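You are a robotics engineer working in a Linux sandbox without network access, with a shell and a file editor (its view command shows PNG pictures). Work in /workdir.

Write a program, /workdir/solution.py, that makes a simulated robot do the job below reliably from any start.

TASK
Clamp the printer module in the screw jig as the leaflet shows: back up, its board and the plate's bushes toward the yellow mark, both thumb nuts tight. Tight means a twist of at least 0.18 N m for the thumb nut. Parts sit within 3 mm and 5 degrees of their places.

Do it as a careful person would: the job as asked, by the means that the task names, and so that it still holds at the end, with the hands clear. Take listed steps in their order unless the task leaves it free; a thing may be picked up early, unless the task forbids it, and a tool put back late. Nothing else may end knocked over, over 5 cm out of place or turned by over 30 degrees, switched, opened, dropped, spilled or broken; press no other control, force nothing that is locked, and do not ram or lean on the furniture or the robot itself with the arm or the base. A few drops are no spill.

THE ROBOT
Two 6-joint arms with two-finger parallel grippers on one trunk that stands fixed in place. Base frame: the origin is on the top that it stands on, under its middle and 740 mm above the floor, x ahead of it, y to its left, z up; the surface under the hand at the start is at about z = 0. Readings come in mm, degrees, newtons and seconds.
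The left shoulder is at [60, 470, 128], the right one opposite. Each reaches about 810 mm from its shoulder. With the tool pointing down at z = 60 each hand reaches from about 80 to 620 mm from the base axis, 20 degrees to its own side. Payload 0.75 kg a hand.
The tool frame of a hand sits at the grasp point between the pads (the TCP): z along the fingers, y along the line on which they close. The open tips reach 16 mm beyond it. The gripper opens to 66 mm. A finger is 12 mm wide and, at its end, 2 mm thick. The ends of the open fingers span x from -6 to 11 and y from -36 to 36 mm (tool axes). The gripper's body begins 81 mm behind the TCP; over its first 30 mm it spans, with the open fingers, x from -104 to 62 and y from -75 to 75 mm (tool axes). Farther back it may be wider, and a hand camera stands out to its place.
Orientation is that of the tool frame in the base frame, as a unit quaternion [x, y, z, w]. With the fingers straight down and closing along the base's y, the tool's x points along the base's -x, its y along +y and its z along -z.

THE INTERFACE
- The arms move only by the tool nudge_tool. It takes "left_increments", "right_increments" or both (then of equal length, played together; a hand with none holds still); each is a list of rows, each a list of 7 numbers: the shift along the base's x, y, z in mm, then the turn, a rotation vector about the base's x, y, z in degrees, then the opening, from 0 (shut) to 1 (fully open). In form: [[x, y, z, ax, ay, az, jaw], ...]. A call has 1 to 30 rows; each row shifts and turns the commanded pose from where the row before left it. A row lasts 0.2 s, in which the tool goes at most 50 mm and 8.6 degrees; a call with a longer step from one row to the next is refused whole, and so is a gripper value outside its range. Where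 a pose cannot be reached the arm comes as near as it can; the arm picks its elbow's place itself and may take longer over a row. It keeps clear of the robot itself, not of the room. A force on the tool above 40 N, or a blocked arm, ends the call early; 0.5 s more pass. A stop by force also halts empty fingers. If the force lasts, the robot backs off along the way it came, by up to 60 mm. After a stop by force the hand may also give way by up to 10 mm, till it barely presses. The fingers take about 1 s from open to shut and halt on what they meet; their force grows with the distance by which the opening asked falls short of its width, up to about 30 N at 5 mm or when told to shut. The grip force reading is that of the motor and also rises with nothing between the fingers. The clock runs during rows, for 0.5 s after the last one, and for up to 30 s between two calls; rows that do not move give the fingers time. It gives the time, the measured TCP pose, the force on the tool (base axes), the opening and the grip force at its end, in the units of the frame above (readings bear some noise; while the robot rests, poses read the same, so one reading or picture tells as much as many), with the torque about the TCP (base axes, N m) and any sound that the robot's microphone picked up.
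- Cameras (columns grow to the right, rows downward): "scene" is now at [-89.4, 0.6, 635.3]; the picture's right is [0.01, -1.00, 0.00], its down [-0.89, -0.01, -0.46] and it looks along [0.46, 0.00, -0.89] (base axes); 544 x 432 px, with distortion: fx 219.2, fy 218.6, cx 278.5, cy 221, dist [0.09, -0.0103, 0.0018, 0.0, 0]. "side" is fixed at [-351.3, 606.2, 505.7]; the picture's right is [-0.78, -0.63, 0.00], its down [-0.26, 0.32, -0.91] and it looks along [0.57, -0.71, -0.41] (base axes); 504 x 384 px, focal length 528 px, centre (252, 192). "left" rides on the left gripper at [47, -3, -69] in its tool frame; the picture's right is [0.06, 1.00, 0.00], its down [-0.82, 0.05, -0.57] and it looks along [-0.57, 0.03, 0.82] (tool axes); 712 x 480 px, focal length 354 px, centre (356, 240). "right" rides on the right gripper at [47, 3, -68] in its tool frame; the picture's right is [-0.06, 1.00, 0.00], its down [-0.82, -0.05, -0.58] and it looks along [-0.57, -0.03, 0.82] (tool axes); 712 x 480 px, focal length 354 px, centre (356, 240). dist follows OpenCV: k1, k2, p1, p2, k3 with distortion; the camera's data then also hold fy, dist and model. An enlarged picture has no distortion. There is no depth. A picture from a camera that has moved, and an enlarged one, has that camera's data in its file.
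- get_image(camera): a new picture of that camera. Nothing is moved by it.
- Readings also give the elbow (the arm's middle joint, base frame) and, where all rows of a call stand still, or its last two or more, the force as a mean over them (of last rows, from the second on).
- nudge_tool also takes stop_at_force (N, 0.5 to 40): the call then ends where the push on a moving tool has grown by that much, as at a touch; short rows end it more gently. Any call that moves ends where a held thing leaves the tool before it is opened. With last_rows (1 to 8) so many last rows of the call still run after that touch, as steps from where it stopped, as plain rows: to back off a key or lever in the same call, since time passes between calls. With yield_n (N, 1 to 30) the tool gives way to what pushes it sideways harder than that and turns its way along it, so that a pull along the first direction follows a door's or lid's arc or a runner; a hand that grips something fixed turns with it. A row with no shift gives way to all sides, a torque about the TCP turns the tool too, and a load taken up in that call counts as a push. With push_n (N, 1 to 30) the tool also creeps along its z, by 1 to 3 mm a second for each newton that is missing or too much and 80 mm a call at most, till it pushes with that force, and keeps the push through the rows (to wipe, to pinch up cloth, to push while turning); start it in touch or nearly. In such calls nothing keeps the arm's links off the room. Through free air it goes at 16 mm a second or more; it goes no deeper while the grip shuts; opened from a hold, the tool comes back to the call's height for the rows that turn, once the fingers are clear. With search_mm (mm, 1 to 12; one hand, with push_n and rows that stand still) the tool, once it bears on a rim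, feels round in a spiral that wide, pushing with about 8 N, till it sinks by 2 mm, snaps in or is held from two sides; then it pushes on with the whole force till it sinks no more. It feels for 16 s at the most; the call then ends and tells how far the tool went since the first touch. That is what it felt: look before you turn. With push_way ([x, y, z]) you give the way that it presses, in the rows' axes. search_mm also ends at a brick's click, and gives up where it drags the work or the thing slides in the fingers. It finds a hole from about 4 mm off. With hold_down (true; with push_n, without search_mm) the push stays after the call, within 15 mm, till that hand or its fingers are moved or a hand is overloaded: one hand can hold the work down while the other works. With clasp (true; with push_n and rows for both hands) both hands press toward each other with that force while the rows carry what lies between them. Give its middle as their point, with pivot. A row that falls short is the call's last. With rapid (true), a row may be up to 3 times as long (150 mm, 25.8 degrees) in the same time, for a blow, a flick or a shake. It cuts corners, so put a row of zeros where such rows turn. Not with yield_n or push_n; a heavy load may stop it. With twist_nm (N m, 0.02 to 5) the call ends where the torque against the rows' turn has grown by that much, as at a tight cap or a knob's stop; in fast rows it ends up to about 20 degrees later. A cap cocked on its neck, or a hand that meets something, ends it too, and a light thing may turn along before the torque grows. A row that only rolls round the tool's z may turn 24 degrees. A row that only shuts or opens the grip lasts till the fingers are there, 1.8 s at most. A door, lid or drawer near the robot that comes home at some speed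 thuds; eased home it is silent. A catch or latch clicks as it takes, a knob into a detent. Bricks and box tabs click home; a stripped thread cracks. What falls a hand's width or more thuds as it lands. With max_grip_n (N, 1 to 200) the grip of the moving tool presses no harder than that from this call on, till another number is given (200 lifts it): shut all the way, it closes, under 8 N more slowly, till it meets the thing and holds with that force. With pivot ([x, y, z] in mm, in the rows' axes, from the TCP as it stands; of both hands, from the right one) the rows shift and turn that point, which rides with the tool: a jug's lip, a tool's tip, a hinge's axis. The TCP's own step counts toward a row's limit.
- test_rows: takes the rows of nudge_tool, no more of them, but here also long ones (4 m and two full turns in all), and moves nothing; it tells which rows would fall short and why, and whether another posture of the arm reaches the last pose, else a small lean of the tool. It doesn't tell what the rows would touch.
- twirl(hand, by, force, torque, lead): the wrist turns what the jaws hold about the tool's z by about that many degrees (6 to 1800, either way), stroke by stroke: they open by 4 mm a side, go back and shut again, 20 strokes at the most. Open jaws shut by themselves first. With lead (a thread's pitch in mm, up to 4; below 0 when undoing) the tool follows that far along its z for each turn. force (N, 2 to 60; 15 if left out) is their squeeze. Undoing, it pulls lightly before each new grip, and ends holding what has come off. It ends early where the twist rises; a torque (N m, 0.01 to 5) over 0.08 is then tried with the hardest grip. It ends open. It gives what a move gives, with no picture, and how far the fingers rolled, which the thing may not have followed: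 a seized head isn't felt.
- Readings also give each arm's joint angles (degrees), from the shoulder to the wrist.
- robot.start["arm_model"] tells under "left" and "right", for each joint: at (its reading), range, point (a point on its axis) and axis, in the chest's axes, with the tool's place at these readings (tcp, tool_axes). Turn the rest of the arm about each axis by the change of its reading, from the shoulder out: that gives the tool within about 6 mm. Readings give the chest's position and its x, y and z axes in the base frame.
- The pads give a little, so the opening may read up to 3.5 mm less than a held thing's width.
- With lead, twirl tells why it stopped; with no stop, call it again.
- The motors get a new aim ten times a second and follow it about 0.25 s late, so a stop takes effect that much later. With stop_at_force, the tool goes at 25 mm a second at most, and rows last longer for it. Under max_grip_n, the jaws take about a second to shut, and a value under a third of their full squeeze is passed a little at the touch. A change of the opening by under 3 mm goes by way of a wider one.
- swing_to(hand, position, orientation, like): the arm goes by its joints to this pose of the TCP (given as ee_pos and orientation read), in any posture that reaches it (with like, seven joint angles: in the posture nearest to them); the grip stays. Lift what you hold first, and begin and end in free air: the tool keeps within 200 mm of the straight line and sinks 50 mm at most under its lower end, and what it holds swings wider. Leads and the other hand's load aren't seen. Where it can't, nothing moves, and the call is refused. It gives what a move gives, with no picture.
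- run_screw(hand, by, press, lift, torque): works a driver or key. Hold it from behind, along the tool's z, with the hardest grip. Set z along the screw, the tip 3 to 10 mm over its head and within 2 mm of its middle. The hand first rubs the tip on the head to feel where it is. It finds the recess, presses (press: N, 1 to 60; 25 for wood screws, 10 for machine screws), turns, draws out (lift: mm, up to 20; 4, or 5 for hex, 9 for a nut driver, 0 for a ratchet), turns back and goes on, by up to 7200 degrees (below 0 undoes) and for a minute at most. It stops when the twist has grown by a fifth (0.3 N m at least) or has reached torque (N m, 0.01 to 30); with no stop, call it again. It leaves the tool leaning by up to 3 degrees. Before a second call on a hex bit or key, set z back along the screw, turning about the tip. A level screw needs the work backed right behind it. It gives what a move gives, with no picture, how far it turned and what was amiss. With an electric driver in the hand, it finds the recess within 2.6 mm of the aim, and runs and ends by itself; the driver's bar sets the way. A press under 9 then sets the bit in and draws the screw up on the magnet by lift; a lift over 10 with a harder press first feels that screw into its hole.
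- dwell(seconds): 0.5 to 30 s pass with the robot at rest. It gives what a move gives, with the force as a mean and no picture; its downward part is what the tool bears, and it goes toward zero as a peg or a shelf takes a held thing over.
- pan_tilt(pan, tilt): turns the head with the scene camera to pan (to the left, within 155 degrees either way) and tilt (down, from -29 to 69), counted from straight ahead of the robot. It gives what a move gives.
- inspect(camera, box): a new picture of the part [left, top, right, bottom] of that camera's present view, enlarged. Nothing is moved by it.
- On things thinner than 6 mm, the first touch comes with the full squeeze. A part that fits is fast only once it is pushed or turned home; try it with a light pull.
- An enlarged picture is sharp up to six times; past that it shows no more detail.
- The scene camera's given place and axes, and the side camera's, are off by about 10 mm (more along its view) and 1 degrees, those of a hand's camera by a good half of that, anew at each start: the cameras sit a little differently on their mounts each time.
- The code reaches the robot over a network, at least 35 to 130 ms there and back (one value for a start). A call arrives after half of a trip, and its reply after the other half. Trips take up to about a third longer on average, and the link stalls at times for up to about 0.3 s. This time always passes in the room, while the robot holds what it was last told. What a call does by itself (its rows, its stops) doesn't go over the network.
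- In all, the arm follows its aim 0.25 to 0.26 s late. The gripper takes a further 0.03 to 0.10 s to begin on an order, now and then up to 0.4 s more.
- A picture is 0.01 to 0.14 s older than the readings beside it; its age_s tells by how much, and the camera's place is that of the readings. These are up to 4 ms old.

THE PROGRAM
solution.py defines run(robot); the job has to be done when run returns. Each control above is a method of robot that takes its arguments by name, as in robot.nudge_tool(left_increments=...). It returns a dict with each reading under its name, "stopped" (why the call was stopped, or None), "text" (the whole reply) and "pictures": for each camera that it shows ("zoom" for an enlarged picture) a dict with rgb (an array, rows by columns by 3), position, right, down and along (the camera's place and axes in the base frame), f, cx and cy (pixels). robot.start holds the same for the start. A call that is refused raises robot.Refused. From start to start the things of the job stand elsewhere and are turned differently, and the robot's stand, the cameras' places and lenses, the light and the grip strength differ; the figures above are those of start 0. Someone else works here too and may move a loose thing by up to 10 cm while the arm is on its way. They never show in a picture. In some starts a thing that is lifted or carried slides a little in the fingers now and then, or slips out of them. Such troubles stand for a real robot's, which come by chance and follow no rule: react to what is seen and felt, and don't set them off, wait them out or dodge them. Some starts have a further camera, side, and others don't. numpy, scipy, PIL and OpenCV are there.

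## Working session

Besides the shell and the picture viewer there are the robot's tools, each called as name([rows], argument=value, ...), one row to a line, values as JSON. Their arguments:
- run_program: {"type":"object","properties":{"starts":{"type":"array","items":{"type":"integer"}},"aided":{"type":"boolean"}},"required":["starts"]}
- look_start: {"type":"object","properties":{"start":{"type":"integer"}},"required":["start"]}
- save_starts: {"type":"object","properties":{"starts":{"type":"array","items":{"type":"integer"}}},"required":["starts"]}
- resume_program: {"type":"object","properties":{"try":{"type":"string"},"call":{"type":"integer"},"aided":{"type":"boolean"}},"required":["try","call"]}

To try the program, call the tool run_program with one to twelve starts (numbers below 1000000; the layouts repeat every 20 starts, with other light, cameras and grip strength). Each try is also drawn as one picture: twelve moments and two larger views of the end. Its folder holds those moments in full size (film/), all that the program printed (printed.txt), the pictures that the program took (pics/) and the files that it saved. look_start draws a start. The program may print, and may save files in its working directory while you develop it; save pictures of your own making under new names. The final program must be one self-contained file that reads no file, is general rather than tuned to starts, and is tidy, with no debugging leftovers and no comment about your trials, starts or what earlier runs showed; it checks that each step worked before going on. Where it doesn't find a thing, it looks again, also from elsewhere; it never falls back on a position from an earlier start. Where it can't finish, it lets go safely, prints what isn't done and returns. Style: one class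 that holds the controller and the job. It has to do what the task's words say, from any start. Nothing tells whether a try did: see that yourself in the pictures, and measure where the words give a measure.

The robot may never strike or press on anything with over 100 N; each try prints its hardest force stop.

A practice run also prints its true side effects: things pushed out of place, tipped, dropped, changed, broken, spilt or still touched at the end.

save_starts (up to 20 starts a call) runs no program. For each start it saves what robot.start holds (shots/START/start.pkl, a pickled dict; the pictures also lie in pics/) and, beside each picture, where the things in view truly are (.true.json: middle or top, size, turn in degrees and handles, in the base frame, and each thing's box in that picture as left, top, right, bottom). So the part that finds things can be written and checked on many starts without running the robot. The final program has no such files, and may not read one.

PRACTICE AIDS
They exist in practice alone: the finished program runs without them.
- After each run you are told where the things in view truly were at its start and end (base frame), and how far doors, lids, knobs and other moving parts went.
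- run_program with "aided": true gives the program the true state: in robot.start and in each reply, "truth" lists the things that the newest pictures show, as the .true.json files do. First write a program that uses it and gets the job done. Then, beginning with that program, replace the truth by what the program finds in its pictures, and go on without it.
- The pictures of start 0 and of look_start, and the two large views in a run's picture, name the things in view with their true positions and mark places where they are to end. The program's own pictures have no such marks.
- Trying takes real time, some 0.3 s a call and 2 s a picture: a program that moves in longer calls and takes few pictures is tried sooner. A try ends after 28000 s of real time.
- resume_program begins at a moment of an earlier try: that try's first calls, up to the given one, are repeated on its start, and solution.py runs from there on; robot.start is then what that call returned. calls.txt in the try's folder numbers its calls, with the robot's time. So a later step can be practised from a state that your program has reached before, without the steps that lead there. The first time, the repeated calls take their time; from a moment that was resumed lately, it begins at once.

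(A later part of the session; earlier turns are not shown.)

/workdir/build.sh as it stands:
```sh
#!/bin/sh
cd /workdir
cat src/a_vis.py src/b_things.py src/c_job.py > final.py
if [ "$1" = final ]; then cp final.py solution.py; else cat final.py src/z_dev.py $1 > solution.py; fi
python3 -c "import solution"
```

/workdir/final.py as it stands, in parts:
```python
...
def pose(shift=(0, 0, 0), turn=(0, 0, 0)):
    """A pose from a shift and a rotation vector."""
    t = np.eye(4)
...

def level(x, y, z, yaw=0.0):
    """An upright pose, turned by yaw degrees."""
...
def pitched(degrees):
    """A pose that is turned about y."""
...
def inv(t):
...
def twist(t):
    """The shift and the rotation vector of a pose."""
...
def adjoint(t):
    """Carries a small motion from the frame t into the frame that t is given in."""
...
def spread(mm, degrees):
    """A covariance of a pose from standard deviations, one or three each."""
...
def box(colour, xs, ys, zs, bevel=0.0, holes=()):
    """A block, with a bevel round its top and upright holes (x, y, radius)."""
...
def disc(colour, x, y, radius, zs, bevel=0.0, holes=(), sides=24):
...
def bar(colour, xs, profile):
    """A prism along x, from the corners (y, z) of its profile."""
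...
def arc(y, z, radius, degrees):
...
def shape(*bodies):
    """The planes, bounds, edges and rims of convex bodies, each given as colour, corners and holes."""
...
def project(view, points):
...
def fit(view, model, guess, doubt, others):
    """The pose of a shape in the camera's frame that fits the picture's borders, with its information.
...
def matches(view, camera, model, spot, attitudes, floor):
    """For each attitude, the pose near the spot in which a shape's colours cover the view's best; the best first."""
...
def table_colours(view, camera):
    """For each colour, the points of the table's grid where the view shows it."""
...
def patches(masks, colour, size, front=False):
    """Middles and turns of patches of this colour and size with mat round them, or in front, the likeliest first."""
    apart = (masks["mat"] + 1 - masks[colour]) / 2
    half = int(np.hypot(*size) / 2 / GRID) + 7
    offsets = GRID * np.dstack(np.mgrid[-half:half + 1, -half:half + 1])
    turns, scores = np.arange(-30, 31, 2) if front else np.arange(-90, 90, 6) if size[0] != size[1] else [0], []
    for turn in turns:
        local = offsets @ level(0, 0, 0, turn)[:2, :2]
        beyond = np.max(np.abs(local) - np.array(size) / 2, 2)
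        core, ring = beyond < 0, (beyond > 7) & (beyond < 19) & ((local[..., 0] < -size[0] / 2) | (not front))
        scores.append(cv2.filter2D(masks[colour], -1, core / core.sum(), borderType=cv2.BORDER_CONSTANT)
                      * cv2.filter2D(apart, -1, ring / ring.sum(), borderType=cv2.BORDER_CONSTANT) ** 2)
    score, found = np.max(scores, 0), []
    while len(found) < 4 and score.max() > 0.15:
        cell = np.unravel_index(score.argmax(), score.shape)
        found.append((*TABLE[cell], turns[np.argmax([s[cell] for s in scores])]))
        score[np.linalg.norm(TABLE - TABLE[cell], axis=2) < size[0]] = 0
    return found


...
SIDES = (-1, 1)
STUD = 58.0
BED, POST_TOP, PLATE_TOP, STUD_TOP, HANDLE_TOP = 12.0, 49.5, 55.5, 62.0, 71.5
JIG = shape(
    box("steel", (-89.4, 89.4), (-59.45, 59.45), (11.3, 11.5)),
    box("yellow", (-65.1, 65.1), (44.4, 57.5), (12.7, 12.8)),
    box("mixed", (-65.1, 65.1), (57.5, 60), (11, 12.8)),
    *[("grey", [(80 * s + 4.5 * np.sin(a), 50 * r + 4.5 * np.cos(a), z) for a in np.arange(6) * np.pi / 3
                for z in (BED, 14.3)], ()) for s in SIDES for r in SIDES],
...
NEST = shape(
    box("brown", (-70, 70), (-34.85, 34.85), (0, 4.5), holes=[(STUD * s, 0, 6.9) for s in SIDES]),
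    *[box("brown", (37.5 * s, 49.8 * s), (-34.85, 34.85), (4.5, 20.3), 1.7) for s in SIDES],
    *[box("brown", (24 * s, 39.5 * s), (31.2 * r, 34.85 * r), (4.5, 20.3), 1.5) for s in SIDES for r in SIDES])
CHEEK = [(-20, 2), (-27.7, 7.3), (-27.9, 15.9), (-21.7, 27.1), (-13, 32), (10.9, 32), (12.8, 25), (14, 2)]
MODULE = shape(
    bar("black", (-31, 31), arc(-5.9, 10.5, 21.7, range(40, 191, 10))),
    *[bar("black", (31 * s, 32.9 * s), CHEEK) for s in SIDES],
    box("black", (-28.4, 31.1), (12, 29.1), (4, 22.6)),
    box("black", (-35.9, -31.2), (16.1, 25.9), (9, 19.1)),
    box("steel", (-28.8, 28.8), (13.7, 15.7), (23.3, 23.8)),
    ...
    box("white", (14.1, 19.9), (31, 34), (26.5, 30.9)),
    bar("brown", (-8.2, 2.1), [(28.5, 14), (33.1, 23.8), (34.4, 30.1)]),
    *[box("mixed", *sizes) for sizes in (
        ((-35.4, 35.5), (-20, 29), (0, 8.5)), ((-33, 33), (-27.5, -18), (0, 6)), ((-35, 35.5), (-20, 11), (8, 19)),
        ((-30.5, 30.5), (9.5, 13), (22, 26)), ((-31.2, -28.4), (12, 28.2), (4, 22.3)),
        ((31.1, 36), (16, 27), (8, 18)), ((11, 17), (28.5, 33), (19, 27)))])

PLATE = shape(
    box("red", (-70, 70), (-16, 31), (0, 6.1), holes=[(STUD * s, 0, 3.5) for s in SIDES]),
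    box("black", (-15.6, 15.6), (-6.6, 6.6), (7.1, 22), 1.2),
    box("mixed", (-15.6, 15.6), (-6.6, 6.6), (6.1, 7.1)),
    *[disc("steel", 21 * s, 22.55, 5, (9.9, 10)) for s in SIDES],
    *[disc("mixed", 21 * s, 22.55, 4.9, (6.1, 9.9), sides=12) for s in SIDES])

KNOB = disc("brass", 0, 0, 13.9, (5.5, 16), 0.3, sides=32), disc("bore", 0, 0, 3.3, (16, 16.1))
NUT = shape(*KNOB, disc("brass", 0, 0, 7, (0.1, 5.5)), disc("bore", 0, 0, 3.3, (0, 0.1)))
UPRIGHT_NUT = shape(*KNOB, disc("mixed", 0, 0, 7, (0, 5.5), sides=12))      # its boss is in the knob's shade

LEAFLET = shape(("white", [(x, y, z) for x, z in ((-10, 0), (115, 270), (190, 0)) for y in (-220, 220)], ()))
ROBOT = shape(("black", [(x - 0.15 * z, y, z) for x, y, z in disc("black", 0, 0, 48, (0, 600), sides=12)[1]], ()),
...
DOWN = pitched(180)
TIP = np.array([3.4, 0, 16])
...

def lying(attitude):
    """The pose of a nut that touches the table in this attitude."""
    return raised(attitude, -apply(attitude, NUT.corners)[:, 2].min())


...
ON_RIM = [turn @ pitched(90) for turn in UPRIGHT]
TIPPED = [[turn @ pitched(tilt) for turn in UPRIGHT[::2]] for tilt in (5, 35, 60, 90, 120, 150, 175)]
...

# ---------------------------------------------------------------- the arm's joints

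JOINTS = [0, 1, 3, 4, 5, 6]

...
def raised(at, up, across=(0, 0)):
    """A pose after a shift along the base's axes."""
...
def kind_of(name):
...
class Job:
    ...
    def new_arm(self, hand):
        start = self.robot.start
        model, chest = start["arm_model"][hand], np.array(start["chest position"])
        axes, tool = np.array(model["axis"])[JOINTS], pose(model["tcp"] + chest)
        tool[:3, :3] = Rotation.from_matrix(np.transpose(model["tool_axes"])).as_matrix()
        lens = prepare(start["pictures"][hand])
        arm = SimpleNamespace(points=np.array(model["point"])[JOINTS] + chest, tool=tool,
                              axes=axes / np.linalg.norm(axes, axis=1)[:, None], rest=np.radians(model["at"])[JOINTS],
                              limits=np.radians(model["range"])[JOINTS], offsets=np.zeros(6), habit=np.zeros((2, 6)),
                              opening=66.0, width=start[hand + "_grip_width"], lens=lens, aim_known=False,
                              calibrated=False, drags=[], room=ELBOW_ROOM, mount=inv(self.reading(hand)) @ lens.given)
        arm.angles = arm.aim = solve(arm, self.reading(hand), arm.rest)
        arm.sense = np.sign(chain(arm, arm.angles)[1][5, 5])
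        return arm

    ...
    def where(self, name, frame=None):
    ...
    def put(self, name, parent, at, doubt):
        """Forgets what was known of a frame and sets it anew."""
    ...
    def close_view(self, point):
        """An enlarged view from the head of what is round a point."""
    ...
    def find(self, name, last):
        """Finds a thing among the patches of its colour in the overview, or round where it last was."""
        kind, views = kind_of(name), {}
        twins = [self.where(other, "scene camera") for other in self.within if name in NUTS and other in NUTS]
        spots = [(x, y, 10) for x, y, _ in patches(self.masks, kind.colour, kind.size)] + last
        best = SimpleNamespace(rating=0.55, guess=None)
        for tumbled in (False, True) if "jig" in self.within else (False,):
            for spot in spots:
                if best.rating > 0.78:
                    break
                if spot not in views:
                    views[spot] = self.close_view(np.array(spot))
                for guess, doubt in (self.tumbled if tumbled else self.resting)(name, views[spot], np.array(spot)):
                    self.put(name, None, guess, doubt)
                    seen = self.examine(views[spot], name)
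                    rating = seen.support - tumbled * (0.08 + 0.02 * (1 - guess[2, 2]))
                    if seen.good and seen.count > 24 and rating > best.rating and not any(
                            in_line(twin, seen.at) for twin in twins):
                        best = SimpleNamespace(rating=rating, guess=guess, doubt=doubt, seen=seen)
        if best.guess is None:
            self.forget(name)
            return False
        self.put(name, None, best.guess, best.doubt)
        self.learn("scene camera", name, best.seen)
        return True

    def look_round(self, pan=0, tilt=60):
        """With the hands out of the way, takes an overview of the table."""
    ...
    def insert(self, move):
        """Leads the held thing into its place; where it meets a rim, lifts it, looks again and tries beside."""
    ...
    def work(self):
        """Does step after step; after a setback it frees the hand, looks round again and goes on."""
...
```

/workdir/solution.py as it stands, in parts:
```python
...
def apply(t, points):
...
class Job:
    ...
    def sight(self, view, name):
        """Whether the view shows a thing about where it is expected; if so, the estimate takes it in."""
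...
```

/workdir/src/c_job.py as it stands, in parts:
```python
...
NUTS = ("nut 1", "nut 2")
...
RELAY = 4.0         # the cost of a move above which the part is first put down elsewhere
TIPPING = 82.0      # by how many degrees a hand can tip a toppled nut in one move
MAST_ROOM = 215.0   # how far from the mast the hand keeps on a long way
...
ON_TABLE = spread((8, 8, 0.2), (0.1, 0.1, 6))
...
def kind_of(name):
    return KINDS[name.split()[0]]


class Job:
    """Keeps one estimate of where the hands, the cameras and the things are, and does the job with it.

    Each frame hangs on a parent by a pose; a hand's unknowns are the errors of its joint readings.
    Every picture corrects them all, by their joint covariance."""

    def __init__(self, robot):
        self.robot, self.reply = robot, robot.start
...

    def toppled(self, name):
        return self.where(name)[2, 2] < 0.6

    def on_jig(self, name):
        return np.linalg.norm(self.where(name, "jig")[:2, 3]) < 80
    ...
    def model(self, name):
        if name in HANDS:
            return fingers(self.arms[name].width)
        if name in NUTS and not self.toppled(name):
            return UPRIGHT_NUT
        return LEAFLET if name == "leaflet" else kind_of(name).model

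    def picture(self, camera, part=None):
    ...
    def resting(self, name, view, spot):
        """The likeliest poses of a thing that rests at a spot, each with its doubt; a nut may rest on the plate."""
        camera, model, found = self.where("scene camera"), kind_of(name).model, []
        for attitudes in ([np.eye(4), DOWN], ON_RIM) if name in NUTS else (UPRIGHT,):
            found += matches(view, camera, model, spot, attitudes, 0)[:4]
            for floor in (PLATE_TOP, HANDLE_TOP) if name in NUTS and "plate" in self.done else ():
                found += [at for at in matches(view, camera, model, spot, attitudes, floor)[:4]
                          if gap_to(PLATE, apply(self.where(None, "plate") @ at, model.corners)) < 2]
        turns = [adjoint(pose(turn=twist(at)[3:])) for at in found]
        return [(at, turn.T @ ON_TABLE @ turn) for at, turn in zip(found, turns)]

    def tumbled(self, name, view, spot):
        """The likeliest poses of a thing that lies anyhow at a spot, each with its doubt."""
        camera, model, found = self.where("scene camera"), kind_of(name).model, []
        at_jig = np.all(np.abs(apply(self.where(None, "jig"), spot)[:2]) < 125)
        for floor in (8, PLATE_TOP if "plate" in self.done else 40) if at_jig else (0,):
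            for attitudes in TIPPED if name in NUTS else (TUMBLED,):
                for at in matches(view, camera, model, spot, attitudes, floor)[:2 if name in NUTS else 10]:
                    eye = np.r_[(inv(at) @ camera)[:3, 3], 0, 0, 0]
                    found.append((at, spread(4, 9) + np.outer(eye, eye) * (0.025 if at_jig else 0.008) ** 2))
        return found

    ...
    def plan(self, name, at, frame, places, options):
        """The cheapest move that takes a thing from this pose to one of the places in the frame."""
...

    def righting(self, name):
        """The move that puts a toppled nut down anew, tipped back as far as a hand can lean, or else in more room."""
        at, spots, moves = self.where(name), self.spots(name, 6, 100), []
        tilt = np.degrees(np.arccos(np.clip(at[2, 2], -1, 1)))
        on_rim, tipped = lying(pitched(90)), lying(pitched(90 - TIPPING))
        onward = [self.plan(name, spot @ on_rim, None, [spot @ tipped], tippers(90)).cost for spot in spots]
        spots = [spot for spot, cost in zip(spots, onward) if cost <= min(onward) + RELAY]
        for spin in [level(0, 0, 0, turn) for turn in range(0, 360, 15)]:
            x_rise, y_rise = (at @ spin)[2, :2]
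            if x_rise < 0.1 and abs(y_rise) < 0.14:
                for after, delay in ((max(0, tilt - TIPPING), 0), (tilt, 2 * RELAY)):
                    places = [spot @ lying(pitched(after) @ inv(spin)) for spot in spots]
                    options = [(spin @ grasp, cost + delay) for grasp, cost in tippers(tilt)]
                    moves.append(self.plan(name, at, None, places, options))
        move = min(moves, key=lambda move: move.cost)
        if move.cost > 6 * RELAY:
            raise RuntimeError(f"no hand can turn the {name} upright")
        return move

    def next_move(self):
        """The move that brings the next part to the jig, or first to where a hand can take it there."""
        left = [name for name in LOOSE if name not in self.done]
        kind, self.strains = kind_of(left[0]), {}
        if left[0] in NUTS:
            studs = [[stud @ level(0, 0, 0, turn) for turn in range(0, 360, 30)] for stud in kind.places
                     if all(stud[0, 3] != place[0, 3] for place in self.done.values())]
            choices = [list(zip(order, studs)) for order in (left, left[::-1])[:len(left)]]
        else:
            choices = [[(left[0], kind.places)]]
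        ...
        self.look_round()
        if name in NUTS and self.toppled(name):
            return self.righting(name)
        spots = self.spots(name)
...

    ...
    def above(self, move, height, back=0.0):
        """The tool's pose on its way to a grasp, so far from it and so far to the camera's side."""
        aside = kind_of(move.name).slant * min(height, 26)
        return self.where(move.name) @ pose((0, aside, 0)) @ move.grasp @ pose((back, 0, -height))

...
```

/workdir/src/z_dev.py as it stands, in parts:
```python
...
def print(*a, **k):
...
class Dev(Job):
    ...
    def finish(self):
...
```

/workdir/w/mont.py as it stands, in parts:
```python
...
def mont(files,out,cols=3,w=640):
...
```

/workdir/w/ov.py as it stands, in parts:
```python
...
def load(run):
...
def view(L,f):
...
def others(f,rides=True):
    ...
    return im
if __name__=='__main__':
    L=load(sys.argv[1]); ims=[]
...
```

```bash
cd /workdir; rm src/state.py; cat > w/e41.py <<'EOF'
import sys; sys.path.insert(0,'w'); from ed import *
sub(C, '''        """Finds a thing among the patches of its colour in the overview, or round where it last was."""
        kind, views = kind_of(name), {}
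''', '''        """Finds a thing among the patches of its colour, round where it last was and in the overview."""
        kind, views, spots = kind_of(name), {}, []
''')
sub(C, '''        spots = [(x, y, 10) for x, y, _ in patches(self.masks, kind.colour, kind.size)] + last
''', '''        for masks in [table_colours(self.close_view(spot), self.where("scene camera")) for spot in last] + [self.masks]:
            spots += [(x, y, 10) for x, y, _ in patches(masks, kind.colour, kind.size)
                      if all(np.hypot(x - spot[0], y - spot[1]) > 8 for spot in spots)]
''')
sub(C, '''            for spot in spots:
                if best.rating > 0.78:''', '''            for spot in spots + last:
                if best.rating > 0.78:''')
sub(A, "score.max() > 0.15:", "score.max() > 0.08:")
EOF
python3 w/e41.py; python3 - <<'EOF'
import pickle
st=pickle.load(open('/workdir/shots/157/start.pkl','rb'))
open('/workdir/src/xr0.py','w').write('''

ARM_MODEL = %r


def resumed(robot, done=(), cls=None):
    start = dict(robot.start, arm_model=ARM_MODEL)
    start["pictures"] = {c: robot.get_image(camera=c)["pictures"][c] for c in ("scene", "left", "right")}
    robot.start = start
    job = (cls or Dev)(robot)
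    job.look_round()
    job.find("jig", [])
    for name in done:
        job.done[name] = kind_of(name).places[0]
        job.put(name, "jig", job.done[name], spread(0.7, 0.5))
    return job
''' % (st['arm_model'],))
EOF
wc -c src/xr0.py
cat > src/xr1.py <<'EOF'


def run(robot):
    job = resumed(robot, ("nest", "module", "plate"))
    job.put("nut 2", None, job.where("jig") @ level(50, 0, 80), spread(3, 3))
    try:
        job.work()
    except Exception:
        print(traceback.format_exc())
    job.finish()
EOF
./build.sh "src/xr0.py src/xr1.py"; awk 'length>120' final.py; sed -n '196,199p' runs/039_start3112/calls.txt
```

```text
1869 src/xr0.py
196 294.5 s swing_to
197 300.0 s nudge_tool
198 301.1 s nudge_tool
199 302.7 s nudge_tool
```

resume_program(try="039_start3112", call=199)

```text
start 3112: the program crashed; ended at 318 s after 12 calls; force stops 0; side effects: none; picture: runs/040_start3112/film.png
truly, at the start (base frame, mm): module nest middle [299.0, 249.0, 11.0], turned -26.0 degrees; bare printer module middle [380.0, 103.0, 16.0], turned 89.0 degrees; guide plate middle [361.0, -196.0, 11.0], turned 18.0 degrees; thumb nut middle [156.0, 116.0, 8.0], turned -154.0 degrees; thumb nut middle [383.0, -30.0, 8.0], turned -121.0 degrees; screw jig leaflet middle [578.0, -65.0, 133.0], turned -89.0 degrees; top case middle [265.0, 450.0, 16.0], turned -88.0 degrees; solder reel middle [465.0, -460.0, 15.0], turned 130.0 degrees; pink display cloth middle [544.0, 388.0, 20.0]
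truly, at the end (base frame, mm): module nest middle [265.0, -40.0, 23.0], turned 90.0 degrees; bare printer module middle [267.0, -39.0, 33.0], turned 90.0 degrees; guide plate middle [272.0, -40.0, 60.0], turned -90.0 degrees; thumb nut middle [156.0, 116.0, 8.0], turned -154.0 degrees; thumb nut middle [258.0, -88.0, 64.0], turned -16.0 degrees; top case middle [265.0, 450.0, 16.0], turned -88.0 degrees; solder reel middle [465.0, -460.0, 15.0], turned 130.0 degrees; pink display cloth middle [544.0, 388.0, 20.0]; printer cover middle [415.0, 560.0, 18.0], turned -86.0 degrees; display middle [315.0, 575.0, 5.0], turned -93.0 degrees; solder reel middle [495.0, -550.0, 15.0], turned 90.0 degrees; keypad middle [220.0, 575.0, 7.0], turned -85.0 degrees; solder reel middle [575.0, -490.0, 15.0], turned 170.0 degrees; bottom case middle [295.0, 710.0, 25.0], turned -90.0 degrees; screw jig leaflet middle [578.0, -65.0, 133.0], turned -89.0 degrees; terminal leaflet middle [589.0, 710.0, 133.0], turned -90.0 degrees
Traceback (most recent call last):
  File "solution.py", line 1700, in run
    job.put("nut 2", None, job.where("jig") @ level(50, 0, 80), spread(3, 3))
                           ~~~~~~~~~^^^^^^^
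  File "solution.py", line 679, in where
    return self.between(frame, name)[0]
           ~~~~~~~~~~~~^^^^^^^^^^^^^
  File "solution.py", line 674, in between
    (first, first_slope), (second, second_slope) = self.locate(frame), self.locate(name)
                                                                       ~~~~~~~~~~~^^^^^^
  File "solution.py", line 667, in locate
    at, slope = self.locate(self.parent[name])
                            ~~~~~~~~~~~^^^^^^
KeyError: 'jig'
```

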